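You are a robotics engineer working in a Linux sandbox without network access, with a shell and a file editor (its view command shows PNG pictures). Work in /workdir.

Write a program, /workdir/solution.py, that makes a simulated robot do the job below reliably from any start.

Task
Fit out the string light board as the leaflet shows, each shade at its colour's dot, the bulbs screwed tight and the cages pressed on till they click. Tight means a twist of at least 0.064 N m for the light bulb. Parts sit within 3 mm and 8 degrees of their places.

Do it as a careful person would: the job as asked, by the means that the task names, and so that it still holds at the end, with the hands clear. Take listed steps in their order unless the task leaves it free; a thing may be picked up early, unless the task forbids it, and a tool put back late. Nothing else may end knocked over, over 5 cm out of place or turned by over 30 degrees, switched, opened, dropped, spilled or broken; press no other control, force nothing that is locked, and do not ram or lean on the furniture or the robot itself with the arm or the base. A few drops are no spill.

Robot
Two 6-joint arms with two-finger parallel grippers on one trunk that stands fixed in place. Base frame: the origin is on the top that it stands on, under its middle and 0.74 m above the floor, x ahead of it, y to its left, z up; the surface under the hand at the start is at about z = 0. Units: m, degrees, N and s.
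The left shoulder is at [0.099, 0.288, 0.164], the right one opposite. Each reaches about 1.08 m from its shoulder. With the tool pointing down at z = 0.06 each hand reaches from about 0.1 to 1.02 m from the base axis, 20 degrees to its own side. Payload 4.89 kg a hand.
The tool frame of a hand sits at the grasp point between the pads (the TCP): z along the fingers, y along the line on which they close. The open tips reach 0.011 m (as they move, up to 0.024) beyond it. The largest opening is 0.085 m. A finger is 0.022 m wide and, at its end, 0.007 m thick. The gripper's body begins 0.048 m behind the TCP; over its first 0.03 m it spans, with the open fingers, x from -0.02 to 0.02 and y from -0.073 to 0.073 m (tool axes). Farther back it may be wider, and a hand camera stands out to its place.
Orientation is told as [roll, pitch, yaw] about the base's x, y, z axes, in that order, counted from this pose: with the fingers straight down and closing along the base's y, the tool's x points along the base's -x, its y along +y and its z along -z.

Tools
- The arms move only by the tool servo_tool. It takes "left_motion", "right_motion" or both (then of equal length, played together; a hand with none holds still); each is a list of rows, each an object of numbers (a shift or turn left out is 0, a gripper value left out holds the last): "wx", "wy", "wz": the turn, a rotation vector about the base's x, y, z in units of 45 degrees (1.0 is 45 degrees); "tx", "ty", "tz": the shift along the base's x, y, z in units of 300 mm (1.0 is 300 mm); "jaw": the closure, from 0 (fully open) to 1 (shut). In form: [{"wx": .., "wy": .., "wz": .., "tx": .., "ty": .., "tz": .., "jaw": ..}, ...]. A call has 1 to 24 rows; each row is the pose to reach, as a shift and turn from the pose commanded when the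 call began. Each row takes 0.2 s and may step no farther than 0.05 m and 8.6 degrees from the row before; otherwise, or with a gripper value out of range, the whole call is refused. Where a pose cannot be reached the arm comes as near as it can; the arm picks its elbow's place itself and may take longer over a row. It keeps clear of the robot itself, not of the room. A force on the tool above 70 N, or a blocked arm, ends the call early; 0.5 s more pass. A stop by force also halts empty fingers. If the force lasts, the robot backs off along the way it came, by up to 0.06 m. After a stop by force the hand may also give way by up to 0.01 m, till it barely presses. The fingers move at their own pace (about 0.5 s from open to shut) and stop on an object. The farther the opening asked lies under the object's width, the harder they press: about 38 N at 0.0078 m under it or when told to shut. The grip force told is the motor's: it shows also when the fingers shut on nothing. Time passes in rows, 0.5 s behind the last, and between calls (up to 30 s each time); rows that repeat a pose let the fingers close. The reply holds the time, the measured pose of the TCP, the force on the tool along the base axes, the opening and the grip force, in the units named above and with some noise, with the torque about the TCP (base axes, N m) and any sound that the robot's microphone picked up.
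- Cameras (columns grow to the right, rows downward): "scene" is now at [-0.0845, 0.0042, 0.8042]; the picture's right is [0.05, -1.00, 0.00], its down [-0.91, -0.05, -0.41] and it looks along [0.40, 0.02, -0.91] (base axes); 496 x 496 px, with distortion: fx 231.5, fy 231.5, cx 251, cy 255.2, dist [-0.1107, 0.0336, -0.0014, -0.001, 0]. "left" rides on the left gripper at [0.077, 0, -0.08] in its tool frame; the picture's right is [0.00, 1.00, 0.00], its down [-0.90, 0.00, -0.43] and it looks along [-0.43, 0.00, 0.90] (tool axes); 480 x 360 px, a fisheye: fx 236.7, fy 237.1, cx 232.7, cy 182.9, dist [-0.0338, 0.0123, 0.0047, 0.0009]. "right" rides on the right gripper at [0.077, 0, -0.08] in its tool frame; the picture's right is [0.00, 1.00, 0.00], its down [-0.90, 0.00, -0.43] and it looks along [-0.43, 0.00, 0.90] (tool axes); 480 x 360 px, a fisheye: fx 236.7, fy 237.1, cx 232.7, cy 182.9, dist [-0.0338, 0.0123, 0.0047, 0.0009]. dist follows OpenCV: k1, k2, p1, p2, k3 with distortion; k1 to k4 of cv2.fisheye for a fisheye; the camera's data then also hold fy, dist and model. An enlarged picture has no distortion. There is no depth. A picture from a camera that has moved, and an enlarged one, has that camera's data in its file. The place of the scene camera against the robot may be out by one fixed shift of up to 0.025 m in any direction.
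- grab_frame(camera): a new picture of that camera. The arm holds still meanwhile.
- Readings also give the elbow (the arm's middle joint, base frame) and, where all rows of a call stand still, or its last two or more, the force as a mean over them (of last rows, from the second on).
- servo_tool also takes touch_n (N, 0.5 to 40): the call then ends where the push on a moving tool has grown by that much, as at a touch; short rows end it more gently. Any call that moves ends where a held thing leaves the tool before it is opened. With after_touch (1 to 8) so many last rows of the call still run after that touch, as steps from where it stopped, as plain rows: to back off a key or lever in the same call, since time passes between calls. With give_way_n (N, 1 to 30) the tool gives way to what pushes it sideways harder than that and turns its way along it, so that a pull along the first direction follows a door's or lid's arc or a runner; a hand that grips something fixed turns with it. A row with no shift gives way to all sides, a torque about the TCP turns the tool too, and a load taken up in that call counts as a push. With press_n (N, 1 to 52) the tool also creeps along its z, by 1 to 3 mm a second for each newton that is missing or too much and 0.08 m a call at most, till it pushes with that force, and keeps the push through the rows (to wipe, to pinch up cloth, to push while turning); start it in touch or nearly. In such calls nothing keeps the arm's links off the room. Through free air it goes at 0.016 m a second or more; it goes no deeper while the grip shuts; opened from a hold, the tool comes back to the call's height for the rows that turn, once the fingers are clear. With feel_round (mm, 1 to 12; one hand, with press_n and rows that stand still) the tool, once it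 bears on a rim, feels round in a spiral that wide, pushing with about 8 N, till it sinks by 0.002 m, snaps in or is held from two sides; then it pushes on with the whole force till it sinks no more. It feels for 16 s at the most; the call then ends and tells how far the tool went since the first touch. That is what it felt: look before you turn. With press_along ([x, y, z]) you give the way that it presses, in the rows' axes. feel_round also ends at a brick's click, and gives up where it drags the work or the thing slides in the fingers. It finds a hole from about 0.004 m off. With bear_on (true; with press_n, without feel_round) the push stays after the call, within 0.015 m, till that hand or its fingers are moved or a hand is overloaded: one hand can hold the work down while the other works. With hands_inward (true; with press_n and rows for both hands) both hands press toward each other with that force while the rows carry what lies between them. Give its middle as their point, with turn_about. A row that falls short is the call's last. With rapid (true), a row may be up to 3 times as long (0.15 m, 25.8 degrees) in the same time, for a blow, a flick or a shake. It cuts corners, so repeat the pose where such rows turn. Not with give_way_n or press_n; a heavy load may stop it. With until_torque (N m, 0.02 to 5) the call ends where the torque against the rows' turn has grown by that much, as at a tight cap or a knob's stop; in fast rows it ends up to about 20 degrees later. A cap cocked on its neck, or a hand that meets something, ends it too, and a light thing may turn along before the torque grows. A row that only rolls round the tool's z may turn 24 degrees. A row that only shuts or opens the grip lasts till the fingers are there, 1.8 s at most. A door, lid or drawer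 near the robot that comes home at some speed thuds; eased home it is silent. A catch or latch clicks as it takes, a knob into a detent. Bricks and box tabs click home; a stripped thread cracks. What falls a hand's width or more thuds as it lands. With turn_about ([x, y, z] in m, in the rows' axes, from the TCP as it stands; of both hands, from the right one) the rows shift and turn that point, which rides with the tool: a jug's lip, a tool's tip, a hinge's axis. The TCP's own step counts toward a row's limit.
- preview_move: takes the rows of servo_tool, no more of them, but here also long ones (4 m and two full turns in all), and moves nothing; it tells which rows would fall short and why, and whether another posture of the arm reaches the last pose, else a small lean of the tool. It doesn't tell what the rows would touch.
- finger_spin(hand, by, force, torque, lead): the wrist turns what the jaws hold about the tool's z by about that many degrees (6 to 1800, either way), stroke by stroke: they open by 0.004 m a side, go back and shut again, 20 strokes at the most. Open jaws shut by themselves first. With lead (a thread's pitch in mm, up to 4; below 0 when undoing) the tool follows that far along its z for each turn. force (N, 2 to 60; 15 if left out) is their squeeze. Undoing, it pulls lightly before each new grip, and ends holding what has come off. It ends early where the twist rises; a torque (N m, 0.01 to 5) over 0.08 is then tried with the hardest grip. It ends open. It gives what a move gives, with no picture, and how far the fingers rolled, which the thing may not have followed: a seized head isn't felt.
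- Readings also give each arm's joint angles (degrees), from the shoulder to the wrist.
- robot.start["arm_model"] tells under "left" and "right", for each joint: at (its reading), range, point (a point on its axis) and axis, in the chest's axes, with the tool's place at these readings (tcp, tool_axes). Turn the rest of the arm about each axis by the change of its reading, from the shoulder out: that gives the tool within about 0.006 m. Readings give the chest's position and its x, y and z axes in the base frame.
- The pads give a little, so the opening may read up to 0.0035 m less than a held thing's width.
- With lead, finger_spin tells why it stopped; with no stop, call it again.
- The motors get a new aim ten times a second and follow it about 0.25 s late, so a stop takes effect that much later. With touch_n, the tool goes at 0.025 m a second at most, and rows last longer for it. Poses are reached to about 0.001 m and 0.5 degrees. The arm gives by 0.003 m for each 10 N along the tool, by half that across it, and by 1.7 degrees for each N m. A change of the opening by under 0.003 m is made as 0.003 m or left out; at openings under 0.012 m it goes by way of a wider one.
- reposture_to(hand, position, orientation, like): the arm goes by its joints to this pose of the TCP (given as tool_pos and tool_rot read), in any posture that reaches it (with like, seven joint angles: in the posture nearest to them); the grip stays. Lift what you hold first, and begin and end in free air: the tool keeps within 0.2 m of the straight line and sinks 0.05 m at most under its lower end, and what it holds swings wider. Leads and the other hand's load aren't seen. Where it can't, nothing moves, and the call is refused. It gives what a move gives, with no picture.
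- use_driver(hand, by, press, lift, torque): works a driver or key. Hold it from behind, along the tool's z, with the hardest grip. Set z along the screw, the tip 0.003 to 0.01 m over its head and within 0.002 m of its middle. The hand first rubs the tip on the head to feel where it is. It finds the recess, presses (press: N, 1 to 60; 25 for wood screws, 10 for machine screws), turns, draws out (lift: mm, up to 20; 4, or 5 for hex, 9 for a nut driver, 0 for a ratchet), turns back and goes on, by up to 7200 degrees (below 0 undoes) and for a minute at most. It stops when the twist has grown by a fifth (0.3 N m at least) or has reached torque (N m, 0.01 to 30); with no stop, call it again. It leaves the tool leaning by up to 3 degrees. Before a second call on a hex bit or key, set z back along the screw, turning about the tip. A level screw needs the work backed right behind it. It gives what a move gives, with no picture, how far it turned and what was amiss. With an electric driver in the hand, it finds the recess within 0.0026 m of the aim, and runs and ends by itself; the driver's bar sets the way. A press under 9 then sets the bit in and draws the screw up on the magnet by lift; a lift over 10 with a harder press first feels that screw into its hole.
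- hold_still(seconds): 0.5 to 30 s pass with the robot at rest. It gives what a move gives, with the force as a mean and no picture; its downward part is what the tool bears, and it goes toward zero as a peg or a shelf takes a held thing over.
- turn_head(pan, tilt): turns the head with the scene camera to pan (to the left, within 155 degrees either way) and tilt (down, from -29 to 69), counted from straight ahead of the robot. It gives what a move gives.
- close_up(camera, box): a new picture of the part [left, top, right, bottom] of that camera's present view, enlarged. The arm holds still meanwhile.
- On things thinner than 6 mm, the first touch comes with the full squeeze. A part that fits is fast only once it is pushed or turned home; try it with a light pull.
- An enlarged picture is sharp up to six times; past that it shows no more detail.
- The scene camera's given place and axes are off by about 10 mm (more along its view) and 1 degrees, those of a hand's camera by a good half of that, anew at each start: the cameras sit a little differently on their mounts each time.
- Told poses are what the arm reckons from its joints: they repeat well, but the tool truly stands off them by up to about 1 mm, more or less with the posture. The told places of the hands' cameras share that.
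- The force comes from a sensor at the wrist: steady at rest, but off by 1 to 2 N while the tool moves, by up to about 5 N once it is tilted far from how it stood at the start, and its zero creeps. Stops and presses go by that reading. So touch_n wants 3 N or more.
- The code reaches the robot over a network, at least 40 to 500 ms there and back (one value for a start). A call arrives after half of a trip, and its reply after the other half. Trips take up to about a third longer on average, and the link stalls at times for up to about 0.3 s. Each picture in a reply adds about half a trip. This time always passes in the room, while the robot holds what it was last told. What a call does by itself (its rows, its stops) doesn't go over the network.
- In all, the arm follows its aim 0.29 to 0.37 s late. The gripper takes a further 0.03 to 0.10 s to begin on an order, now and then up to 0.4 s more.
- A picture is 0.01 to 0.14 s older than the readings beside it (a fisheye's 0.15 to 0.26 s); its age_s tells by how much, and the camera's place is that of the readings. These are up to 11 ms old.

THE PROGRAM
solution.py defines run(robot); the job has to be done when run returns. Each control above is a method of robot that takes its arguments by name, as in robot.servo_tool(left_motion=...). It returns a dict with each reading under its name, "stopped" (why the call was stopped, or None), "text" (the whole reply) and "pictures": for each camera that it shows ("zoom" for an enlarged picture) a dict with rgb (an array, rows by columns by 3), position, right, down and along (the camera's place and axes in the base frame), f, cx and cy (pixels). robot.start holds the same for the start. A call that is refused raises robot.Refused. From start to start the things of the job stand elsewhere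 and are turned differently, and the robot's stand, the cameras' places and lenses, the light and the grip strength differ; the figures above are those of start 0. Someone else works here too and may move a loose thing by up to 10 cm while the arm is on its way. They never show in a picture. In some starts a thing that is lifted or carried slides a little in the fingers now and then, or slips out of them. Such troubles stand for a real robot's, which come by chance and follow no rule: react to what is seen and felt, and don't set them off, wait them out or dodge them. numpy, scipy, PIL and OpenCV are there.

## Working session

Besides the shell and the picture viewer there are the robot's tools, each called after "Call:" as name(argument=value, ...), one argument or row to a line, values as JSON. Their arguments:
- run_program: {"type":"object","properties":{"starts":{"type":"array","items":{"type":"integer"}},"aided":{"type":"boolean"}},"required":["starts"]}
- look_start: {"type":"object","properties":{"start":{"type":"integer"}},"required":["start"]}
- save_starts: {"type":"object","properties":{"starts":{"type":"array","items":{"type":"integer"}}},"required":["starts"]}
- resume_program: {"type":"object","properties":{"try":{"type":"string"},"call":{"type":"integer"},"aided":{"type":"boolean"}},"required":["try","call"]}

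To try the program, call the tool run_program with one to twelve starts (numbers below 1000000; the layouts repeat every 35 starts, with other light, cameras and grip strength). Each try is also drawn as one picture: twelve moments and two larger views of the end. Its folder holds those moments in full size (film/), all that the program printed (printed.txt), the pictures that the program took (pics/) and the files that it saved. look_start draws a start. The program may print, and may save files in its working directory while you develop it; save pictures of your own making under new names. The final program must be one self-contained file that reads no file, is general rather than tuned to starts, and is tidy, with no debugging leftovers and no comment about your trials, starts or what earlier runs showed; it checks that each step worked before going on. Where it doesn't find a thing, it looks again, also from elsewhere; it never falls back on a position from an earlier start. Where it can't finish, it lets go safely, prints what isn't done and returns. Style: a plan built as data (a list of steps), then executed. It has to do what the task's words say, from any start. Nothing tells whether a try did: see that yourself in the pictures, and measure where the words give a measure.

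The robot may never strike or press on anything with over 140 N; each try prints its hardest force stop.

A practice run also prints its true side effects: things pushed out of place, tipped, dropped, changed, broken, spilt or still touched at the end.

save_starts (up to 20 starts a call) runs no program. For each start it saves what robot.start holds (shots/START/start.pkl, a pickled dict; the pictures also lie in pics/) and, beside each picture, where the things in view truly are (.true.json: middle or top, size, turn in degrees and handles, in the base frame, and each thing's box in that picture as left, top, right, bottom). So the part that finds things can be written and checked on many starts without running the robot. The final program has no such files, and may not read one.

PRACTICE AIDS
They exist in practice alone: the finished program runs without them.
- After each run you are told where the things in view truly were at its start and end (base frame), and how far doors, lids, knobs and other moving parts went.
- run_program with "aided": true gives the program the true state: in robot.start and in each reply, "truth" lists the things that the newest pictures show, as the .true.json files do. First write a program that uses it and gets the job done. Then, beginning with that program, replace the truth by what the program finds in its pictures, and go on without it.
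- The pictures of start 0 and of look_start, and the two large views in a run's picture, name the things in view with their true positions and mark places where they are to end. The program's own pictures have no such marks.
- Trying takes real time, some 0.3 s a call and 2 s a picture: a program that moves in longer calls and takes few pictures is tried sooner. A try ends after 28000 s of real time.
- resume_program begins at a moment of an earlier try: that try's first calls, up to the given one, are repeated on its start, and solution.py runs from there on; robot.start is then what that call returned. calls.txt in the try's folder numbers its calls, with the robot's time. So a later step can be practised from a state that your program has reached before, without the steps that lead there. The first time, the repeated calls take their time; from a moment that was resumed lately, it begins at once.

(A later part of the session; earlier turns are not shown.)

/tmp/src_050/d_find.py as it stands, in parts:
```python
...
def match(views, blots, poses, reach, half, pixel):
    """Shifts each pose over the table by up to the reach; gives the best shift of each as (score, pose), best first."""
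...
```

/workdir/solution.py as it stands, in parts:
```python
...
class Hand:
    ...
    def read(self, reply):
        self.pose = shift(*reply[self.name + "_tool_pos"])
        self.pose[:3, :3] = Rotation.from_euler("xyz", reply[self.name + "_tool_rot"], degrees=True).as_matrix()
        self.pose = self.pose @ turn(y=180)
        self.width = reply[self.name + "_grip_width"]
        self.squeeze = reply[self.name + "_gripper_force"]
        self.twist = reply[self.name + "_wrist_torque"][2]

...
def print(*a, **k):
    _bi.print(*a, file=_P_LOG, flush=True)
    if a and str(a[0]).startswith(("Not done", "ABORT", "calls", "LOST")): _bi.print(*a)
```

```bash
cd /workdir && cp /tmp/solution_050.py solution.py; python3 - <<'P'
import glob,re
from itertools import groupby
short={"dropped":"D"}
for f in sorted(glob.glob('runs/051_*/said.txt')):
    out=[]; cur=None
    for l in open(f).read().split('\n'):
        if l.startswith('--'): cur=[l[3:]]; out.append(cur)
        elif cur is not None and l and not l.startswith(('calls','The board')): cur.append(l.split(': ',1)[-1])
    n=sum('dropped' in c for c in out)
    print(f.split('/')[1], 'drops',n)
    for c in out:
        rest=[x for x in c[1:] if x!='dropped' and 'had to be moved' not in x]
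        if rest: print('   ',c[0],'|','; '.join(f"{k[:44]}×{len(list(g))}" for k,g in groupby(c[1:])))
P
```

```text
051_start300 drops 10
    ring 1 64 |   64  121.9  === step 1×1;   64  121.9  put_on ring 1×1;   64  121.9    fetch ×1;   64  121.9      pick left part(287,156,4) t×1;   65  139.0      . L 5r (287.2,156.1,90.1) (×1;   65  139.0      sight_part ×1;   66  139.0        fit ring sup0.99 at(286.6×1;   66  139.0      pick left part(287,156,4) t×1;   67  140.7      . L 1r (287.2,156.1,90.1) (×1;   67  140.7      close_on ×1;   68  141.9        . L 1r (287.1,156.1,90.1)×1; 6}  ×1;   70  147.7        . L 3r (286.5,156.0,25.8)×1;   71  149.2      . L 3r (286.7,156.4,70.7) (×1;   71  149.2    line_up ×1;   72  154.0      . L 18r (330.8,136.8,125.2)×1;   73  157.7      . L 14r (370.2,119.4,124.9)×1;   73  157.7      DROP ring (370,119,125)×1;   73  157.7      SETBACK dropped×1; dropped×1;   73  157.7  recover ×1;   74  159.9    . L 6r (370.9,119.7,175.1) (0×1;   74  159.9  put_on ring 1×1;   74  159.9    inspect ×1;   75  161.7      . L 4r (369.7,120.2,102.9) ×1;   76  161.7      fit board sup1.00 moved(0.5×1;   76  161.7    sits ring 1×1;   76  161.7      fit ring sup0.02 at(370.4,1×1;   76  161.7    -> False×1;   76  161.7    perched ring 1×1;   76  161.7      fit ring sup0.05 at(370.3,1×1;   76  161.7    -> False×1;   76  161.7    fetch ×1;   76  161.7      survey ×1;   77  168.6        . L 21r (319.9,599.6,319.×1;   79  171.4        . L 7r (419.8,420.4,340.4×1;   81  174.0        . L 6r (520.1,259.9,359.9×1;   83  176.6        . L 6r (420.4,119.9,339.7×1;   85  179.2        . L 6r (279.7,120.1,280.6×1;   87  181.9        . L 7r (329.4,330.2,279.7×1;   89  186.4        . L 15r (120.5,849.7,380.×1;   90  189.5        . R 11r (319.1,-599.7,320×1;   92  192.4        .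 R 7r (420.2,-419.8,340.×1;   94  194.9        . R 6r (520.1,-260.1,359.×1;   96  197.7        . R 6r (419.7,-120.8,340.×1;   98  200.2        . R 6r (280.5,-119.7,279.×1;  100  203.0        . R 7r (329.9,-329.5,280.×1;  101  203.0      missing [0, 0, 0, 0, 0, 0, ×1;  101  203.0        loose ring (242,189,4) ti×1;  101  203.0        loose ring (171,131,4) ti×1;  101  203.0        loose ring (253,-69,4) ti×1;  101  203.0        loose ring (190,9,4) tilt×1;  101  203.0        loose ring (287,3,4) tilt×1;  101  203.0        loose bulb (448,217,19) t×1;  101  203.0        loose bulb (467,-91,44) t×1;  101  203.0        loose bulb (461,85,44) ti×1;  101  203.0        loose bulb (466,-32,44) t×1;  101  203.0        loose bulb (464,26,44) ti×1;  101  203.0        loose cage (351,336,25) t×1;  101  203.0        loose cage (385,-314,25) ×1;  101  203.0        loose cage (490,436,25) t×1;  101  203.0        loose cage (473,-202,25) ×1;  101  203.0        loose cage (477,304,25) t×1;  101  203.0        loose red (179,-334,8) ti×1;  101  203.0        loose yellow (88,177,8) t×1;  101  203.0        loose green (209,342,8) t×1;  101  203.0        loose blue (230,-186,8) t×1;  101  203.0        loose pink (303,438,8) ti×1;  101  203.0      pick right part(242,189,4) ×1;  102  225.2      . R 14r (241.7,188.5,90.4) ×1;  102  225.2      sight_part ×1;  103  225.2        fit ring sup1.00 at(244.3×1;  103  225.2      pick right part(244,190,4) ×1;  104  227.0      . R 1r (241.6,188.5,90.4) (×1;  104  227.0      close_on ×1;  105  228.1        . R 1r (244.6,189.5,90.2)×1; 6}  ×1;  107  233.8        . R 3r (244.9,189.6,25.8)×1;  108  235.3      . R 3r (244.6,189.2,70.2) (×1;  108  235.3    line_up ×1;  109  238.9      . R 12r (370.8,120.2,95.1) ×1;  110  238.9      fit board sup1.00 moved(1.5×1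;  110  238.9      sight_load ×1;  110  238.9        fit ring sup0.65 at(371.1×1;  110  238.9      grasp (-0.3,-0.0,22.3) (0.0×1;  110  238.9      fit board sup1.00 moved(0.0×1;  110  238.9      home_in (371.3,120.9,88.3)×1;  111  240.7        . R 2r (371.6,121.3,87.9)×1;  112  242.1        . R 2r (370.6,121.4,88.7)×1;  113  243.4        . R 2r (371.3,120.3,87.7)×1;  113  243.4    let_go ×1;  114  245.2      . R 3r (371.3,120.3,87.5) (×1;  115  246.5      . R 2r (371.4,120.4,117.8) ×1;  115  246.5    inspect ×1;  116  248.0      . R 3r (371.5,121.4,103.7) ×1;  117  248.0      fit board sup1.00 moved(0.0×1;  117  248.0    sits ring 1×1;  117  248.0      fit ring sup0.39 at(372.0,1×1;  117  248.0    -> False×1;  117  248.0    perched ring 1×1;  117  248.0      fit ring sup0.91 at(371.7,1×1;  117  248.0    -> True×1;  117  248.0    seat_ring high 88×1;  118  253.0      . R 16r (371.9,126.9,111.6)×1;  118  253.0      home_in (371.6,123.1,102.2)×1;  119  254.3        . R 2r (372.1,123.6,102.4×1;  120  255.7        . R 2r (371.0,122.6,102.5×1;  121  257.1        . R 2r (371.9,123.6,101.8×1; 4}  ×1; 8}  ×1;  124  264.5      . R 2r (372.6,139.1,109.5) ×1;  125  268.6      . R 16r (371.8,120.8,104.3)×1; 10}  ×1;  127  273.8      . R 2r (371.1,121.1,103.2) ×1;  127  273.8    inspect ×1;  128  275.3      . R 3r (370.9,121.3,102.3) ×1;  129  275.3      fit board sup1.00 moved(-0.×1;  129  275.3    sits ring 1×1;  129  275.3      fit ring sup0.83 at(370.7,1×1;  129  275.3    -> True×1
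    ring 2 129 |  129  275.3  === step 2×1;  129  275.3  put_on ring 2×1;  129  275.3    fetch ×1;  129  275.3      pick right part(287,3,4) ti×1;  130  279.1      . R 6r (287.3,2.9,90.2) (0,×1;  130  279.1      sight_part ×1;  131  279.1        fit ring sup1.00 at(289.1×1;  131  279.1      pick right part(289,5,4) ti×1;  132  280.9      . R 1r (287.4,2.9,90.2) (0,×1;  132  280.9      close_on ×1;  133  282.0        . R 1r (289.3,4.8,89.8) (×1; 6}  ×1;  135  287.5        . R 3r (289.5,5.2,25.6) (×1;  136  289.3      . R 4r (288.9,4.6,70.2) (-0×1;  136  289.3    line_up ×1;  137  291.3      . R 4r (320.1,18.7,125.3) (×1;  137  291.3      DROP ring (320,19,125)×1;  137  291.3      SETBACK dropped×1; dropped×1;  137  291.3  recover ×1;  138  293.4    . R 6r (320.2,18.9,174.9) (-0×1;  138  293.4  put_on ring 2×1;  138  293.4    inspect ×1;  139  295.2      . R 4r (371.2,42.2,103.2) (×1;  140  295.2      fit board sup1.00 moved(0.0×1;  140  295.2    sits ring 2×1;  140  295.2      fit ring sup0.02 at(371.4,4×1;  140  295.2    -> False×1;  140  295.2    perched ring 2×1;  140  295.2      fit ring sup0.02 at(371.4,4×1;  140  295.2    -> False×1;  140  295.2    fetch ×1;  140  295.2      survey ×1;  141  303.2        . R 24r (319.8,-599.6,320×1;  143  306.0        . R 7r (420.2,-419.9,339.×1;  145  308.5        . R 6r (520.2,-259.6,359.×1;  147  311.1        . R 6r (419.3,-120.1,340.×1;  149  313.7        . R 6r (280.6,-120.7,280.×1;  151  316.5        . R 7r (329.9,-329.8,279.×1;  153  320.9        . R 15r (119.9,-849.7,380×1;  154  324.1        . L 11r (320.1,599.7,320.×1;  156  326.9        . L 7r (419.8,420.4,340.1×1;  158  329.4        . L 6r (520.3,259.7,359.3×1;  160  332.0        . L 6r (420.0,120.6,340.5×1;  162  334.6        . L 6r (279.6,119.7,279.8×1;  164  337.4        .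 L 7r (330.1,330.1,279.6×1;  165  337.4      missing [0, 0, 0, 0, 0, 0, ×1;  165  337.4        loose ring (173,131,4) ti×1;  165  337.4        loose ring (253,-69,4) ti×1;  165  337.4        loose ring (285,2,4) tilt×1;  165  337.4        loose ring (189,9,4) tilt×1;  165  337.4        loose bulb (448,217,19) t×1;  165  337.4        loose bulb (468,-89,44) t×1;  165  337.4        loose bulb (465,-32,44) t×1;  165  337.4        loose bulb (461,85,44) ti×1;  165  337.4        loose bulb (464,26,44) ti×1;  165  337.4        loose cage (351,336,25) t×1;  165  337.4        loose cage (386,-314,25) ×1;  165  337.4        loose cage (490,435,25) t×1;  165  337.4        loose cage (473,-202,25) ×1;  165  337.4        loose cage (477,303,25) t×1;  165  337.4        loose red (179,-335,8) ti×1;  165  337.4        loose yellow (88,177,8) t×1;  165  337.4        loose green (209,342,8) t×1;  165  337.4        loose blue (230,-186,8) t×1;  165  337.4        loose pink (303,438,8) ti×1;  165  337.4      pick left part(285,2,4) til×1;  166  358.2      . L 10r (285.3,1.6,90.4) (0×1;  166  358.2      sight_part ×1;  167  358.2        fit ring sup1.00 at(285.6×1;  167  358.2      pick left part(286,3,4) til×1;  168  359.9      . L 1r (285.5,1.6,90.5) (0,×1;  168  359.9      close_on ×1;  169  361.1        . L 1r (285.6,3.6,90.5) (×1; 6}  ×1;  171  366.8        . L 3r (285.6,3.4,25.7) (×1;  172  368.5      . L 4r (285.1,3.8,70.6) (0,×1;  172  368.5    line_up ×1;  173  372.3      . L 13r (370.0,42.6,95.2) (×1;  174  372.3      fit board sup1.00 moved(0.4×1;  174  372.3      sight_load ×1;  174  372.3        fit ring sup0.87 at(370.4×1;  174  372.3      grasp (-0.4,-0.0,21.4) (0.0×1;  174  372.3      fit board sup1.00 moved(-0.×1;  174  372.3      home_in (370.0,43.3,87.4)×1;  175  374.1        .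 L 2r (370.0,43.5,87.1) ×1;  175  374.1    let_go ×1;  176  375.8      . L 3r (370.1,43.5,87.0) (-×1;  177  377.2      . L 2r (369.7,43.5,117.3) (×1;  177  377.2    inspect ×1;  178  378.8      . L 3r (370.3,43.0,103.3) (×1;  179  378.8      fit board sup1.00 moved(-0.×1;  179  378.8    sits ring 2×1;  179  378.8      fit ring sup0.81 at(370.2,4×1;  179  378.8    -> True×1
    ring 3 179 |  179  378.8  === step 3×1;  179  378.8  put_on ring 3×1;  179  378.8    fetch ×1;  179  378.8      pick left part(253,-69,4) t×1;  180  382.2      . L 6r (253.0,-68.4,90.2) (×1;  180  382.2      sight_part ×1;  181  382.2        fit ring sup0.99 at(253.0×1;  181  382.2      pick left part(253,-68,4) t×1;  182  383.9      . L 1r (253.1,-68.4,90.2) (×1;  182  383.9      close_on ×1;  183  385.1        . L 1r (253.1,-68.3,90.2)×1; 6}  ×1;  185  390.4        . L 3r (253.5,-68.6,25.3)×1;  186  392.1      . L 4r (253.4,-68.5,70.1) (×1;  186  392.1    line_up ×1;  187  395.4      . L 11r (371.2,-35.3,94.4) ×1;  187  395.4      DROP ring (371,-35,94)×1;  187  395.4      SETBACK dropped×1; dropped×1;  187  395.4  recover ×1;  188  397.6    . L 6r (370.6,-35.0,144.2) (-×1;  188  397.6  put_on ring 3×1;  188  397.6    inspect ×1;  189  399.2      . L 3r (370.7,-34.9,103.0) ×1;  190  399.2      fit board sup1.00 moved(-0.×1;  190  399.2    sits ring 3×1;  190  399.2      fit ring sup0.23 at(370.7,-×1;  190  399.2    -> False×1;  190  399.2    perched ring 3×1;  190  399.2      fit ring sup0.53 at(370.2,-×1;  190  399.2    -> True×1;  190  399.2    seat_ring high 92×1;  191  404.8      . L 18r (369.7,-27.1,112.2)×1;  191  404.8      home_in (370.1,-32.6,102.1)×1;  192  406.1        . L 2r (369.8,-33.1,101.9×1;  193  407.5        . L 2r (369.8,-33.1,102.0×1;  194  408.8        . L 2r (370.6,-32.2,102.1×1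; 4}  ×1; 8}  ×1;  197  416.5      . L 2r (369.4,-16.1,109.1) ×1;  198  421.3      . L 19r (369.9,-34.8,103.8)×1; 10}  ×1;  200  426.4      . L 2r (369.8,-34.5,103.7) ×1;  200  426.4    inspect ×1;  201  428.0      . L 3r (369.7,-34.5,103.5) ×1;  202  428.0      fit board sup1.00 moved(-0.×1;  202  428.0    sits ring 3×1;  202  428.0      fit ring sup0.83 at(369.8,-×1;  202  428.0    -> True×1
    shade 1 202 |  202  428.0  === step 6×1;  202  428.0  put_on yellow 1×1;  202  428.0    fetch ×1;  202  428.0      survey ×1;  203  435.6        . L 24r (320.3,599.5,319.×1;  205  438.4        . L 7r (420.0,420.1,340.5×1;  207  441.0        . L 6r (520.4,260.2,359.4×1;  209  443.5        . L 6r (419.4,120.0,340.7×1;  211  446.1        . L 6r (280.4,120.0,279.4×1;  213  448.9        . L 7r (329.9,329.6,280.6×1;  215  453.3        . L 15r (119.9,850.7,379.×1;  216  456.6        . R 11r (320.2,-600.0,319×1;  218  459.4        . R 7r (420.3,-419.8,340.×1;  220  462.0        . R 6r (519.1,-260.3,360.×1;  222  464.6        . R 6r (420.3,-119.9,340.×1;  224  467.1        . R 6r (280.2,-120.2,280.×1;  226  469.9        . R 7r (330.1,-329.7,279.×1;  227  469.9      missing [0, 0, 0, 0, 0, 0, ×1;  227  469.9        loose ring (172,132,4) ti×1;  227  469.9        loose ring (189,10,4) til×1;  227  469.9        loose bulb (448,217,19) t×1;  227  469.9        loose bulb (461,85,44) ti×1;  227  469.9        loose bulb (468,-89,44) t×1;  227  469.9        loose bulb (466,-32,44) t×1;  227  469.9        loose bulb (464,26,44) ti×1;  227  469.9        loose cage (349,338,25) t×1;  227  469.9        loose cage (386,-314,25) ×1;  227  469.9        loose cage (490,437,25) t×1;  227  469.9        loose cage (473,-202,25) ×1;  227  469.9        loose cage (477,304,25) t×1;  227  469.9        loose red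 (179,-334,8) ti×1;  227  469.9        loose yellow (88,179,8) t×1;  227  469.9        loose green (209,342,8) t×1;  227  469.9        loose blue (230,-186,8) t×1;  227  469.9        loose pink (303,438,8) ti×1;  227  469.9      pick right part(88,179,8) t×1;  228  490.5      . R 15r (88.1,178.9,87.8) (×1;  228  490.5      sight_part ×1;  229  490.5        fit shade sup0.95 at(91.2×1;  229  490.5        fit shade sup0.76 at(91.2×1;  229  490.5      pick right part(91,178,9) t×1;  230  492.3      . R 1r (88.2,178.8,87.8) (-×1;  230  492.3      close_on ×1;  231  493.4        . R 1r (91.1,178.2,87.6) ×1; 6}  ×1;  233  498.7        . R 3r (91.0,178.2,23.4) ×1;  234  500.3      . R 3r (90.9,178.0,67.8) (0×1;  234  500.3    line_up ×1;  235  504.1      . R 13r (369.6,119.4,124.9)×1;  235  504.1      DROP shade (370,119,125)×1;  235  504.1      SETBACK dropped×1; dropped×1;  235  504.1  recover ×1;  236  506.3    . R 6r (369.3,119.2,174.6) (0×1;  236  506.3  put_on yellow 1×1;  236  506.3    inspect ×1;  237  508.0      . R 4r (369.5,119.4,120.6) ×1;  238  508.0      fit board sup1.00 moved(1.6×1;  238  508.0    sits yellow 1×1;  238  508.0      fit shade sup0.00 at(371.6,×1;  238  508.0    -> False×1;  238  508.0    perched yellow 1×1;  238  508.0      fit shade sup0.04 at(371.7,×1;  238  508.0    -> False×1;  238  508.0    fetch ×1;  238  508.0      survey ×1;  239  516.2        . R 23r (320.0,-599.8,319×1;  241  519.0        . R 7r (420.4,-419.7,340.×1;  243  521.8        . R 6r (520.2,-260.3,359.×1;  245  524.3        . R 6r (419.2,-120.5,340.×1;  247  527.0        . R 6r (280.4,-119.6,280.×1;  249  529.7        . R 7r (329.6,-330.0,279.×1;  251  534.2        . R 15r (120.3,-849.9,379×1;  252  537.3        . L 11r (320.0,599.4,320.×1;  254  540.2        . L 7r (420.6,420.4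,340.3×1;  256  542.8        . L 6r (519.4,260.0,359.2×1;  258  545.4        . L 6r (420.3,119.8,340.8×1;  260  548.0        . L 6r (279.8,120.8,279.6×1;  262  550.8        . L 7r (330.2,329.3,280.2×1;  263  550.8      missing [0, 0, 0, 0, 0, 0, ×1;  263  550.8        loose ring (172,132,4) ti×1;  263  550.8        loose ring (189,10,4) til×1;  263  550.8        loose bulb (448,217,19) t×1;  263  550.8        loose bulb (467,-89,44) t×1;  263  550.8        loose bulb (465,-30,44) t×1;  263  550.8        loose bulb (461,84,44) ti×1;  263  550.8        loose bulb (464,26,44) ti×1;  263  550.8        loose cage (386,-314,25) ×1;  263  550.8        loose cage (349,338,25) t×1;  263  550.8        loose cage (490,437,25) t×1;  263  550.8        loose cage (473,-202,25) ×1;  263  550.8        loose cage (476,303,25) t×1;  263  550.8        loose red (179,-335,8) ti×1;  263  550.8        loose yellow (285,134,8) ×1;  263  550.8        loose green (209,342,8) t×1;  263  550.8        loose blue (230,-186,8) t×1;  263  550.8        loose pink (303,438,8) ti×1;  263  550.8      pick left part(285,134,8) t×1;  264  571.8      . L 9r (285.0,133.9,88.4) (×1;  264  571.8      sight_part ×1;  265  571.8        fit shade sup0.95 at(287.×1;  265  571.8        fit shade sup0.75 at(287.×1;  265  571.8      pick left part(288,134,9) t×1;  266  573.5      . L 1r (284.9,133.9,88.3) (×1;  266  573.5      close_on ×1;  267  574.7        . L 1r (287.5,133.9,87.6)×1; 6}  ×1;  269  580.0        . L 3r (287.7,134.2,23.1)×1;  270  581.6      . L 3r (287.2,134.4,67.2) (×1;  270  581.6    line_up ×1;  271  585.1      . L 12r (369.4,119.8,91.3) ×1;  272  585.1      fit board sup0.99 moved(0.2×1;  272  585.1      sight_load ×1;  272  585.1        fit shade sup0.94 at(369.×1;  272  585.1      grasp (0.3,0.0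,14.1) (0.002×1;  272  585.1      fit board sup0.99 moved(-0.×1;  272  585.1      home_in (370.6,121.4,84.6)×1;  273  586.9        . L 2r (371.0,121.3,84.5)×1;  273  586.9    lower ×1; 4} stopped in row 1 (left hand): the force o×1;  274  588.5    let_go ×1;  275  590.3      . L 3r (370.8,121.3,75.8) (×1;  276  591.7      . L 2r (370.6,121.6,105.6) ×1;  276  591.7    inspect ×1;  277  593.3      . L 3r (370.7,121.7,119.9) ×1;  278  593.3      fit board sup1.00 moved(0.1×1;  278  593.3    sits yellow 1×1;  278  593.3      fit shade sup0.92 at(370.5,×1;  278  593.3    -> True×1
< truncated lines 7-144 >
...4      . L 24r (371.1,-30.9,175.1)×1;  723 1822.9      . L 2r (371.1,-30.9,175.0) ×1;  724 1822.9      fit board sup0.95 moved(0.2×1;  724 1822.9    sits bulb 3×1;  724 1822.9      fit bulb sup1.00 at(370.3,-×1;  724 1822.9    -> True×1;  724 1822.9  === step 17×1;  724 1822.9  tighten bulb 3×1;  724 1822.9    put_on bulb 3×1;  724 1822.9      inspect ×1;  725 1822.9        fit board sup0.95 moved(-×1;  725 1822.9      sits bulb 3×1;  725 1822.9        fit bulb sup1.00 at(370.3×1;  725 1822.9      -> True×1;  726 1830.0    . L 22r (371.0,-30.6,160.4) (×1;  727 1831.5    . still l:Tz0.030 Fz0.2 r:Tz0×1;  728 1833.0    . still l:Tz0.010 Fz0.3 r:Tz-×1;  729 1834.5    . still l:Tz0.020 Fz0.1 r:Tz-×1;  729 1834.5    close_on ×1;  730 1835.8      . L 1r (370.9,-30.7,160.4) ×1; 6}  ×1;  732 1840.8      . L 3r (370.0,-30.2,111.6) ×1;  732 1840.8    stroke ×1; 0.06}  ×2;  735 1848.3    . L 3r (370.6,-30.0,108.8) (-×1;  736 1850.8    . L 7r (370.9,-30.0,108.7) (-×1;  737 1853.3    . L 7r (370.9,-30.1,108.5) (-×1;  737 1853.3    close_on ×1;  738 1854.6      . L 1r (370.9,-30.1,108.5) ×1; 6}  ×1;  740 1857.7      . L 3r (370.3,-30.2,108.6) ×1;  740 1857.7    stroke ×1; 0.06}  ×2;  743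 1865.5    . L 3r (369.9,-30.7,106.0) (-×1;  744 1868.0    . L 7r (370.0,-30.6,105.9) (-×1;  745 1870.5    . L 7r (370.1,-30.7,105.8) (0×1;  745 1870.5    close_on ×1;  746 1871.9      . L 1r (370.1,-30.8,105.8) ×1; 6}  ×1;  748 1875.1      . L 3r (369.9,-30.8,106.0) ×1;  748 1875.1    stroke ×1; 0.06}  ×2; 0.06} stopped in row 15 (left hand): the tor×1;  752 1888.8      . L 1r (370.2,-30.6,103.8) ×1;  753 1890.1      . L 1r (370.2,-30.6,103.8) ×1;  754 1891.6      . still l:Tz0.110 Fz0.2 r:T×1;  755 1893.1      . still l:Tz0.100 Fz0.3 r:T×1;  756 1894.6      . still l:Tz0.100 Fz0.4 r:T×1;  757 1895.9      . L 1r (370.2,-30.6,103.8) ×1;  758 1897.3      . still l:Tz0.140 Fz-0.3 r:×1;  759 1898.8      . still l:Tz0.120 Fz-0.6 r:×1;  760 1900.3      . still l:Tz0.110 Fz-0.3 r:×1;  760 1900.3    let_go ×1;  761 1902.2      . L 3r (370.2,-30.6,103.7) ×1;  762 1903.8      . L 2r (369.7,-30.5,133.9) ×1;  762 1903.8    inspect ×1;  763 1909.8      . L 24r (370.5,-30.2,167.7)×1;  764 1912.5      . L 8r (370.4,-30.4,175.6) ×1;  765 1912.5      fit board sup0.95 moved(-0.×1;  765 1912.5    sits bulb 3×1;  765 1912.5      fit bulb sup1.00 at(369.6,-×1;  765 1912.5    -> True×1
    cage 1 765 |  765 1912.5  === step 22×1;  765 1912.5  put_on cage 1×1;  765 1912.5    fetch ×1;  765 1912.5      pick right part(380,-359,25×1;  766 1920.8      . L 24r (133.3,822.6,374.8)×1;  767 1923.4      . L 3r (120.4,849.5,380.0) ×1;  768 1929.7      . R 24r (408.3,-334.0,225.5×1;  769 1932.9      . R 10r (379.8,-359.4,91.5)×1;  769 1932.9      sight_part ×1;  770 1932.9        fit cage sup0.66 at(382.3×1;  770 1932.9        fit cage sup0.29 at(382.2×1;  770 1932.9      pick right part(382,-361,25×1;  771 1935.1      . R 1r (379.9,-359.4,91.5) ×1;  771 1935.1      close_on ×1;  772 1936.4        . R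 1r (382.1,-360.3,91.7×1; 6}  ×1;  774 1942.9        . R 3r (382.6,-360.3,26.4×1; the held thing left the tool; the comma ×1; the held thing left the tool; the commanded ×1; stopped in row 1 (right hand): the held thin×1;  775 1944.0  recover ×1;  776 1946.3    . R 6r (382.1,-360.3,84.1) (0×1;  776 1946.3  put_on cage 1×1;  776 1946.3    fetch ×1;  776 1946.3      pick left part(464,259,38) ×1;  777 1954.7      . R 24r (376.7,-694.9,347.2×1;  778 1957.8      . R 10r (120.4,-849.3,380.2×1;  779 1964.2      . L 24r (459.0,268.9,237.1)×1;  780 1966.7      . L 7r (463.4,258.9,124.8) ×1;  780 1966.7      sight_part ×1;  781 1966.7        fit cage sup0.63 at(463.8×1;  781 1966.7        fit cage sup0.30 at(463.6×1;  781 1966.7      pick left part(464,260,38) ×1;  782 1968.9      . L 1r (463.4,258.9,124.8) ×1;  782 1968.9      close_on ×1;  783 1970.3        . L 1r (464.1,261.0,124.9×1; 6}  ×1;  785 1976.0        . L 3r (464.1,260.8,60.1)×1;  786 1977.7      . L 3r (463.7,261.0,105.1) ×1;  786 1977.7    line_up ×1;  787 1983.5      . L 19r (371.3,125.9,185.1)×1;  788 1983.5      fit board sup0.90 moved(0.2×1;  788 1983.5      sight_load ×1;  788 1983.5        fit cage sup0.73 at(370.5×1;  788 1983.5      grasp (0.6,0.0,22.3) (0.002×1;  788 1983.5      fit board sup0.90 moved(-0.×1;  788 1983.5      home_in (371.4,125.5,178.3)×1;  789 1985.8        . L 2r (371.5,125.9,178.1×1;  789 1985.8    lower ×1; 4} stopped in row 2 (left hand): the force o×1;  790 1989.6    let_go ×1;  791 1991.5      . L 3r (371.6,124.9,118.4) ×1;  792 1993.2      . L 2r (371.7,125.1,148.7) ×1;  792 1993.2    inspect ×1;  793 1995.0      . L 3r (370.2,125.8,183.5) ×1;  794 1995.0      fit board sup0.96 moved(0.2×1;  794 1995.0    sits cage 1×1;  794 1995.0      fit cage sup0.64 at(371.0,1×1;  794 1995.0    ->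 True×1;  794 1995.0  === step 23×1;  794 1995.0  press cage 1×1;  794 1995.0    put_on cage 1×1;  794 1995.0      inspect ×1;  795 1995.0        fit board sup0.96 moved(0×1;  795 1995.0      sits cage 1×1;  795 1995.0        fit cage sup0.63 at(371.0×1;  795 1995.0      -> True×1;  796 1998.2    . L 3r (371.5,125.9,176.1) (-×1;  797 1999.8    . L 2r (370.7,124.6,161.4) (-×1; 20} stopped in row 9 (left hand): the force ×1; the held thing left the tool; the comman ×1;  800 2005.3    . L 1r (370.5,125.8,176.4) (-×1
    cage 2 800 |  800 2005.3  === step 24×1;  800 2005.3  put_on cage 2×1;  800 2005.3    fetch ×1;  800 2005.3      pick left part(416,371,25) ×1;  801 2010.4      . L 16r (436.5,350.6,94.1) ×1;  801 2010.4      sight_part ×1;  802 2010.4        fit cage sup0.68 at(417.5×1;  802 2010.4        fit cage sup0.61 at(430.3×1;  802 2010.4      pick left part(417,371,25) ×1;  803 2012.8      . L 1r (436.4,350.6,94.1) (×1;  803 2012.8      close_on ×1;  804 2014.1        . L 1r (434.3,349.5,93.9)×1; 6}  ×1;  806 2019.7        . L 3r (434.2,349.3,29.6)×1;  807 2021.8      . L 4r (434.1,349.5,74.7) (×1;  807 2021.8    line_up ×1;  807 2021.8      hand_over ×1;  808 2028.1        . L 24r (220.5,12.3,95.9)×1;  809 2029.4        . L 1r (220.4,12.3,95.9) ×1;  810 2029.4        sight_load ×1;  810 2029.4          fit cage sup0.70 at(199×1;  810 2029.4        grasp (27.2,0.0,5.0) (1.0×1;  811 2036.6        . R 24r (298.7,-102.1,254×1;  812 2039.8        . R 10r (137.0,-30.7,162.×1;  812 2039.8        close_on ×1;  813 2042.0          . R 1r (137.2,-29.8,162×1; 6}  ×1;  815 2047.7          . R 3r (182.7,-7.9,122.×1;  815 2047.7        let_go ×1;  816 2049.6          . L 3r (220.7,12.3,95.8×1;  817 2051.7          . L 4r (238.2,50.6,138.×1;  818 2059.1      . L 24r (286.3,780.1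,360.5)×1;  819 2061.8      . L 7r (120.4,850.6,380.3) ×1;  820 2067.0      . R 19r (370.1,47.7,185.4) ×1;  821 2067.0      fit board sup0.98 moved(1.7×1;  821 2067.0      sight_load ×1;  821 2067.0        fit cage sup0.63 at(373.0×1;  821 2067.0      grasp (-3.0,-0.0,23.2) (0.0×1;  821 2067.0      fit board sup0.98 moved(0.0×1;  821 2067.0      home_in (369.3,48.3,179.2)×1;  822 2069.2        . R 2r (368.8,48.6,179.0)×1;  823 2070.7        . R 2r (369.8,47.5,178.9)×1;  824 2072.3        . R 2r (368.6,48.1,180.2)×1;  824 2072.3    lower ×1; 4} stopped in row 2 (right hand): the force ×1;  825 2076.1    let_go ×1;  826 2078.0      . R 3r (369.5,48.7,119.6) (×1;  827 2079.5      . R 2r (369.5,48.7,149.5) (×1;  827 2079.5    inspect ×1;  828 2081.3      . R 3r (372.2,48.1,183.6) (×1;  829 2081.3      fit board sup0.98 moved(0.2×1;  829 2081.3    sits cage 2×1;  829 2081.3      fit cage sup0.55 at(372.5,4×1;  829 2081.3    -> True×1;  829 2081.3  === step 25×1;  829 2081.3  press cage 2×1;  829 2081.3    put_on cage 2×1;  829 2081.3      inspect ×1;  830 2081.3        fit board sup0.98 moved(0×1;  830 2081.3      sits cage 2×1;  830 2081.3        fit cage sup0.55 at(372.5×1;  830 2081.3      -> True×1;  831 2084.7    . R 3r (372.3,49.1,176.6) (0,×1;  832 2086.2    . R 2r (372.3,48.1,160.2) (0,×1; 20} stopped in row 9 (right hand): the force×1; the held thing left the tool; the comma ×1;  835 2091.8    . R 1r (372.3,48.7,176.0) (0,×1
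    cage 3 835 |  835 2091.8  === step 26×1;  835 2091.8  put_on cage 3×1;  835 2091.8    fetch ×1;  835 2091.8      pick right part(382,-361,25×1;  836 2096.3      . R 14r (406.8,-347.9,94.5)×1;  836 2096.3      sight_part ×1;  837 2096.3        fit cage sup0.64 at(419.3×1;  837 2096.3        fit cage sup0.22 at(423.0×1;  838 2096.3        fit cage sup0.72 at(419.6×1;  838 2096.3        fit cage sup0.64 at(436.7×1;  838 2096.3      pick right part(419,-338,25×1;  839 2100.1      . R 3r (443.0,-324.0,93.8) ×1;  839 2100.1      sight_part ×1;  840 2100.1        fit cage sup0.72 at(419.2×1;  840 2100.1        fit cage sup0.60 at(436.6×1;  840 2100.1      pick right part(419,-338,25×1;  841 2102.3      . R 1r (443.0,-324.1,93.8) ×1;  841 2102.3      close_on ×1;  842 2103.7        . R 1r (442.8,-324.1,94.7×1; 6}  ×1;  844 2109.5        . R 3r (443.3,-324.2,30.3×1;  845 2111.4      . R 4r (443.0,-324.0,75.1) ×1;  845 2111.4    line_up ×1;  845 2111.4      hand_over ×1;  846 2115.2        . R 11r (239.9,-168.4,100×1;  846 2115.2        DROP cage (240,-168,100)×1;  846 2115.2        SETBACK dropped×1; dropped×1;  846 2115.2  recover ×1;  847 2117.4    . R 6r (239.8,-168.5,150.4) (×1;  847 2117.4  put_on cage 3×1;  847 2117.4    inspect ×1;  848 2120.0      . R 7r (372.1,-29.1,183.8) ×1;  849 2120.0      fit board sup0.98 moved(-0.×1;  849 2120.0    sits cage 3×1;  849 2120.0      fit cage sup0.10 at(372.1,-×1;  849 2120.0    -> False×1;  849 2120.0    perched cage 3×1;  849 2120.0      fit cage sup0.10 at(371.9,-×1;  849 2120.0    -> False×1;  849 2120.0    fetch ×1;  849 2120.0      survey ×1;  850 2127.7        . R 21r (319.9,-600.2,320×1;  852 2131.2        . R 7r (420.2,-419.9,340.×1;  854 2134.2        . R 6r (520.0,-260.5,359.×1;  856 2137.4        . R 6r (419.7,-119.8,340.×1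;  858 2140.5        . R 6r (280.3,-120.0,280.×1;  860 2143.8        . R 7r (330.0,-330.3,280.×1;  862 2148.6        . R 15r (119.8,-849.8,379×1;  863 2152.0        . L 11r (320.0,599.5,320.×1;  865 2155.2        . L 7r (419.9,419.8,339.7×1;  867 2158.3        . L 6r (520.0,259.3,360.0×1;  869 2161.4        . L 6r (420.0,120.4,340.1×1;  871 2164.5        . L 6r (280.2,120.2,280.0×1;  873 2167.9        . L 7r (329.7,330.2,279.3×1;  874 2167.9      missing [0, 0, 0, 0, 0, 0, ×1;  874 2167.9        loose ring (205,-117,4) t×1;  874 2167.9        loose ring (210,132,4) ti×1;  874 2167.9        loose bulb (476,-172,19) ×1;  874 2167.9        loose bulb (433,135,19) t×1;  874 2167.9        loose cage (522,-248,25) ×1;  874 2167.9        loose cage (424,469,25) t×1;  874 2167.9        loose cage (285,-203,25) ×1;  874 2167.9        loose red (150,-289,8) ti×1;  874 2167.9        loose pink (194,363,8) ti×1;  874 2167.9      pick right part(285,-203,25×1;  875 2187.4      . L 15r (120.4,850.1,380.4)×1;  876 2193.7      . R 24r (303.4,-208.3,180.7×1;  877 2195.6      . R 4r (303.3,-207.9,94.3) ×1;  877 2195.6      sight_part ×1;  878 2195.6        fit cage sup0.64 at(287.8×1;  878 2195.6        fit cage sup0.52 at(307.4×1;  878 2195.6      pick right part(287,-203,25×1;  879 2198.0      . R 1r (303.4,-207.9,94.4) ×1;  879 2198.0      close_on ×1;  880 2199.3        . R 1r (306.3,-205.9,94.6×1; 6}  ×1;  882 2205.0        . R 3r (306.5,-206.0,30.3×1;  883 2206.9      . R 4r (305.7,-205.9,74.6) ×1;  883 2206.9    line_up ×1;  883 2206.9      hand_over ×1;  884 2210.7        . R 12r (215.8,-10.0,102.×1;  885 2210.7        sight_load ×1;  885 2210.7          fit cage sup0.65 at(201×1;  885 2210.7        grasp (19.5,0.0,4.5) (1.0×1;  886 2217.7        . L 24r (298.1,100.7,222.×1;  887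 2220.6        . L 9r (139.1,29.4,165.4)×1;  887 2220.6        close_on ×1;  888 2222.0          . L 1r (139.1,29.4,165.×1; 6}  ×1;  890 2227.6          . L 3r (184.8,6.8,124.6×1;  890 2227.6        let_go ×1;  891 2229.5          . R 3r (215.3,-10.1,102×1;  892 2231.5          . R 4r (233.3,-48.9,143×1;  893 2238.8      . R 24r (286.3,-780.6,360.1×1;  894 2241.4      . R 7r (119.9,-850.0,379.2)×1;  895 2246.8      . L 20r (372.4,-29.9,184.6)×1;  896 2246.8      fit board sup0.94 moved(-2.×1;  896 2246.8      sight_load ×1;  896 2246.8        fit cage sup0.72 at(373.1×1;  896 2246.8      grasp (-0.7,-0.0,21.3) (0.0×1;  896 2246.8      fit board sup0.94 moved(0.0×1;  896 2246.8      home_in (369.2,-30.8,177.3)×1;  897 2249.1        . L 2r (369.1,-31.5,177.8×1;  898 2250.8        . L 2r (368.8,-30.2,177.6×1;  899 2252.3        . L 2r (369.7,-31.6,177.0×1;  899 2252.3    lower ×1; 4} stopped in row 2 (left hand): the force o×1;  900 2256.1    let_go ×1;  901 2258.0      . L 3r (369.5,-30.0,117.5) ×1;  902 2259.5      . L 2r (369.5,-30.2,147.6) ×1;  902 2259.5    inspect ×1;  903 2261.2      . L 3r (369.3,-31.1,183.8) ×1;  904 2261.2      fit board sup0.95 moved(0.2×1;  904 2261.2    sits cage 3×1;  904 2261.2      fit cage sup0.62 at(370.0,-×1;  904 2261.2    -> True×1;  904 2261.2  === step 27×1;  904 2261.2  press cage 3×1;  904 2261.2    put_on cage 3×1;  904 2261.2      inspect ×1;  905 2261.2        fit board sup0.95 moved(0×1;  905 2261.2      sits cage 3×1;  905 2261.2        fit cage sup0.63 at(370.0×1;  905 2261.2      -> True×1;  906 2264.5    . L 3r (370.4,-29.9,175.9) (0×1;  907 2265.8    . L 1r (369.3,-31.2,160.7) (0×1; 20} stopped in row 9 (left hand): the force ×1; the held thing left the tool; the comman ×1;  910 2271.3    . L 1r (370.2,-30.8,176.3) (0×1;  910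 2271.3  stand_clear ×1;  911 2279.3    . L 24r (134.1,823.4,374.7) (×1;  912 2281.0    . L 3r (120.4,849.2,379.3) (-×1
```

```bash
cd /workdir && python3 - <<'P' | cut -c1-330
import glob,re,os
from itertools import groupby
for f in sorted(glob.glob('runs/051_*/said.txt')):
    L=open(f).read().split('\n'); isl=lambda l: re.match(r' *\d+ +\d+\.\d ',l)
    open(f.replace('said','log'),'w').write('\n'.join(l for l in L if isl(l))+'\n')
    out=[]; cur=None
    for l in L:
        if isl(l): continue
        if l.startswith('--'): cur=[l[3:]]; out.append(cur)
        elif cur is not None and l and not l.startswith(('calls','The board')): cur.append(l.split(': ',1)[-1])
    print(f.split('/')[1], 'drops',sum('dropped' in c for c in out))
    for c in out:
        rest=[x for x in c[1:] if x!='dropped' and 'had to be moved' not in x]
        if rest: print('   ',c[0],'|','; '.join(f"{k.replace('the ','')[:30]}×{len(list(g))}" for k,g in groupby(c[1:])))
P
```

```text
051_start300 drops 10
    cage 1 655 | stopped in row 3 (left hand): ×1; dropped×1
    cage 3 767 | dropped×1; LOST cage 782×1
051_start302 drops 8
051_start304 drops 6
051_start306 drops 11
    cage 1 774 | fingers didn't find cage×1; dropped×1
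    cage 2 842 | cage is not where it was seen×1; dropped×1; cage caught on way down×8; ABORTED×1
051_start309 drops 9
    shade 1 166 | dropped×1; left arm can't make way×1
    bulb 3 522 | dropped×1; bulb is not where it was seen×1; bulb had to be moved to where ×1
    cage 1 686 | cage had to be moved to where ×1; dropped×1; cage is not where it was seen×1
051_start311 drops 9
    shade 3 325 | fingers met something on way i×1; shade is not where it was seen×1
051_start313 drops 11
    ring 1 63 | fingers didn't find ring×1; dropped×1
051_start316 drops 5
    shade 1 250 | dropped×1; shade is not where it was seen×7; shade had to be moved to where×1
    bulb 2 1004 | ABORTED×1
051_start319 drops 11
051_start322 drops 6
    bulb 1 363 | dropped×1; fingers met something on way i×1; bulb is not where it was seen×8; fingers met something on way i×2; ABORTED×1
051_start328 drops 11
    bulb 3 563 | dropped×1; bulb is not where it was seen×3; bulb had to be moved to where ×1
    cage 3 1028 | dropped×1; ABORTED×1
051_start331 drops 8
    bulb 2 569 | dropped×1; LOST bulb 633×1
    cage 1 765 | stopped in row 1 (right hand):×1
```

```bash
cd /workdir && show(){ awk -v a=$2 -v b=$3 '$1>=a && $1<=b' runs/051_start$1/log.txt | grep -E "$4" | sed 's/  */ /g; s/ moved([^)]*)//; s/ yaw.*//' | cut -c1-120; }; echo 316; show 316 250 900 "DROP|SETBACK|loose yellow|missing|fit shade" | head -48; echo 300; show 300 767 800 "DROP|SETBACK|loose cage|missing"; echo 331; show 331 569 640 "DROP|SETBACK|loose bulb|missing"
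```

```text
316
 252 569.3 fit shade sup0.96 at(268.1,43.1,8.6) tilt0.2 err(2.1,0.1,-0.4) tilt0
 252 569.3 fit shade sup0.75 at(268.1,43.1,8.5) tilt179.8 err(2.1,0.1,-0.5) tilt0
 258 582.8 DROP shade (376,-65,92)
 258 582.8 SETBACK dropped
 261 586.6 fit shade sup0.05 at(374.2,-64.9,61.9) tilt0.0 err(19.2,-27.9,14.9) tilt56
 261 586.6 fit shade sup0.08 at(373.7,-64.5,76.0) tilt23.6 err(18.7,-27.5,29.0) tilt56
 313 700.4 missing [0, 0, 0, 0, 0, 0, 0, 0] clutter 13
 313 700.4 loose yellow (359,515,29) tilt90
 317 739.4 fit shade sup0.20 at(379.4,507.1,8.4) tilt2.3 err(87.4,214.1,-0.6) tilt0
 317 739.4 fit shade sup0.21 at(379.3,507.1,8.5) tilt177.3 err(87.3,214.1,-0.5) tilt0
 317 739.4 fit shade sup0.26 at(372.2,512.2,26.3) tilt41.4 err(80.2,219.2,17.3) tilt0
 317 739.4 fit shade sup0.24 at(372.1,512.8,26.5) tilt138.8 err(80.1,219.8,17.5) tilt0
 317 739.4 SETBACK the shade is not where it was seen
 372 860.1 missing [0, 0, 0, 0, 0, 0, 0, 0] clutter 14
 372 860.1 loose yellow (343,-45,44) tilt90
 375 897.3 fit shade sup0.03 at(374.2,-64.7,61.8) tilt0.0 err(19.2,-27.7,14.8) tilt56
 375 897.3 fit shade sup0.08 at(373.9,-64.4,75.7) tilt24.2 err(18.9,-27.4,28.7) tilt56
 377 899.8 fit shade sup0.27 at(373.2,-36.9,9.0) tilt3.8 err(18.2,0.1,-38.0) tilt56
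 377 899.8 fit shade sup0.30 at(372.3,-37.3,9.1) tilt174.2 err(17.3,-0.3,-37.9) tilt56
 377 899.8 fit shade sup0.39 at(366.3,-38.6,28.1) tilt45.9 err(11.3,-1.6,-18.9) tilt56
 377 899.8 fit shade sup0.34 at(364.8,-39.5,28.3) tilt138.8 err(9.8,-2.5,-18.7) tilt56
 377 899.8 SETBACK the shade is not where it was seen
 380 904.6 fit shade sup0.04 at(374.2,-64.8,63.1) tilt0.0 err(19.2,-27.8,16.1) tilt56
 380 904.6 fit shade sup0.09 at(374.2,-64.6,69.9) tilt24.6 err(19.2,-27.6,22.9) tilt56
 432 1019.2 missing [0, 0, 0, 0, 0, 0, 0, 0] clutter 15
 432 1019.2 loose yellow (367,-33,44) tilt90
 436 1065.3 fit shade sup0.31 at(365.5,-33.4,45.6) tilt87.6 err(10.5,3.6,-1.4) tilt56
 436 1065.3 fit shade sup0.43 at(360.5,-36.7,45.6) tilt93.0 err(5.5,0.3,-1.4) tilt56
 436 1065.3 fit shade sup0.46 at(354.2,-47.0,30.8) tilt63.7 err(-0.8,-10.0,-16.2) tilt56
 436 1065.3 fit shade sup0.39 at(354.3,-47.6,31.4) tilt119.3 err(-0.7,-10.6,-15.6) tilt56
 436 1065.3 SETBACK the shade is not where it was seen
 492 1191.8 missing [0, 0, 0, 0, 0, 0, 0, 0] clutter 15
 492 1191.8 loose yellow (371,15,44) tilt90
 495 1226.7 fit shade sup0.05 at(373.1,-64.8,61.8) tilt0.0 err(18.1,-27.8,14.8) tilt56
 495 1226.7 fit shade sup0.09 at(372.7,-64.4,76.1) tilt23.9 err(17.7,-27.4,29.1) tilt56
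 497 1230.7 fit shade sup0.15 at(365.7,-1.2,8.5) tilt4.5 err(10.7,35.8,-38.5) tilt56
 497 1230.7 fit shade sup0.16 at(365.1,-1.4,8.5) tilt175.4 err(10.1,35.6,-38.5) tilt56
 497 1230.7 fit shade sup0.28 at(365.4,-20.2,29.8) tilt72.7 err(10.4,16.8,-17.2) tilt56
 497 1230.7 fit shade sup0.27 at(365.2,-21.4,29.7) tilt109.0 err(10.2,15.6,-17.3) tilt56
 497 1230.7 SETBACK the shade is not where it was seen
 500 1237.0 fit shade sup0.04 at(372.9,-64.2,60.4) tilt0.0 err(17.9,-27.2,13.4) tilt56
 500 1237.0 fit shade sup0.10 at(372.7,-63.9,76.0) tilt23.9 err(17.7,-26.9,29.0) tilt56
 552 1350.0 missing [0, 0, 0, 0, 0, 0, 0, 0] clutter 14
 552 1350.0 loose yellow (359,514,29) tilt90
 555 1386.2 fit shade sup0.36 at(359.4,514.0,29.0) tilt94.0 err(67.4,221.0,20.0) tilt0
 555 1386.2 fit shade sup0.34 at(359.6,514.2,29.1) tilt85.8 err(67.6,221.2,20.1) tilt0
 555 1386.2 fit shade sup0.41 at(355.3,512.9,30.3) tilt63.5 err(63.3,219.9,21.3) tilt0
 555 1386.2 fit shade sup0.44 at(355.3,512.9,30.4) tilt116.5 err(63.3,219.9,21.4) tilt0
300
 779 1728.9 DROP cage (220,-12,100)
 779 1728.9 SETBACK dropped
331
 578 1472.2 DROP bulb (373,46,140)
 578 1472.2 SETBACK dropped
 633 1600.2 missing [0, 1, 0, 0, 0, 0, 0, 0] clutter 15
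 633 1600.2 loose bulb (476,-171,19) tilt90
 633 1600.2 loose bulb (487,49,44) tilt0
 633 1600.2 loose bulb (482,105,44) tilt0
```

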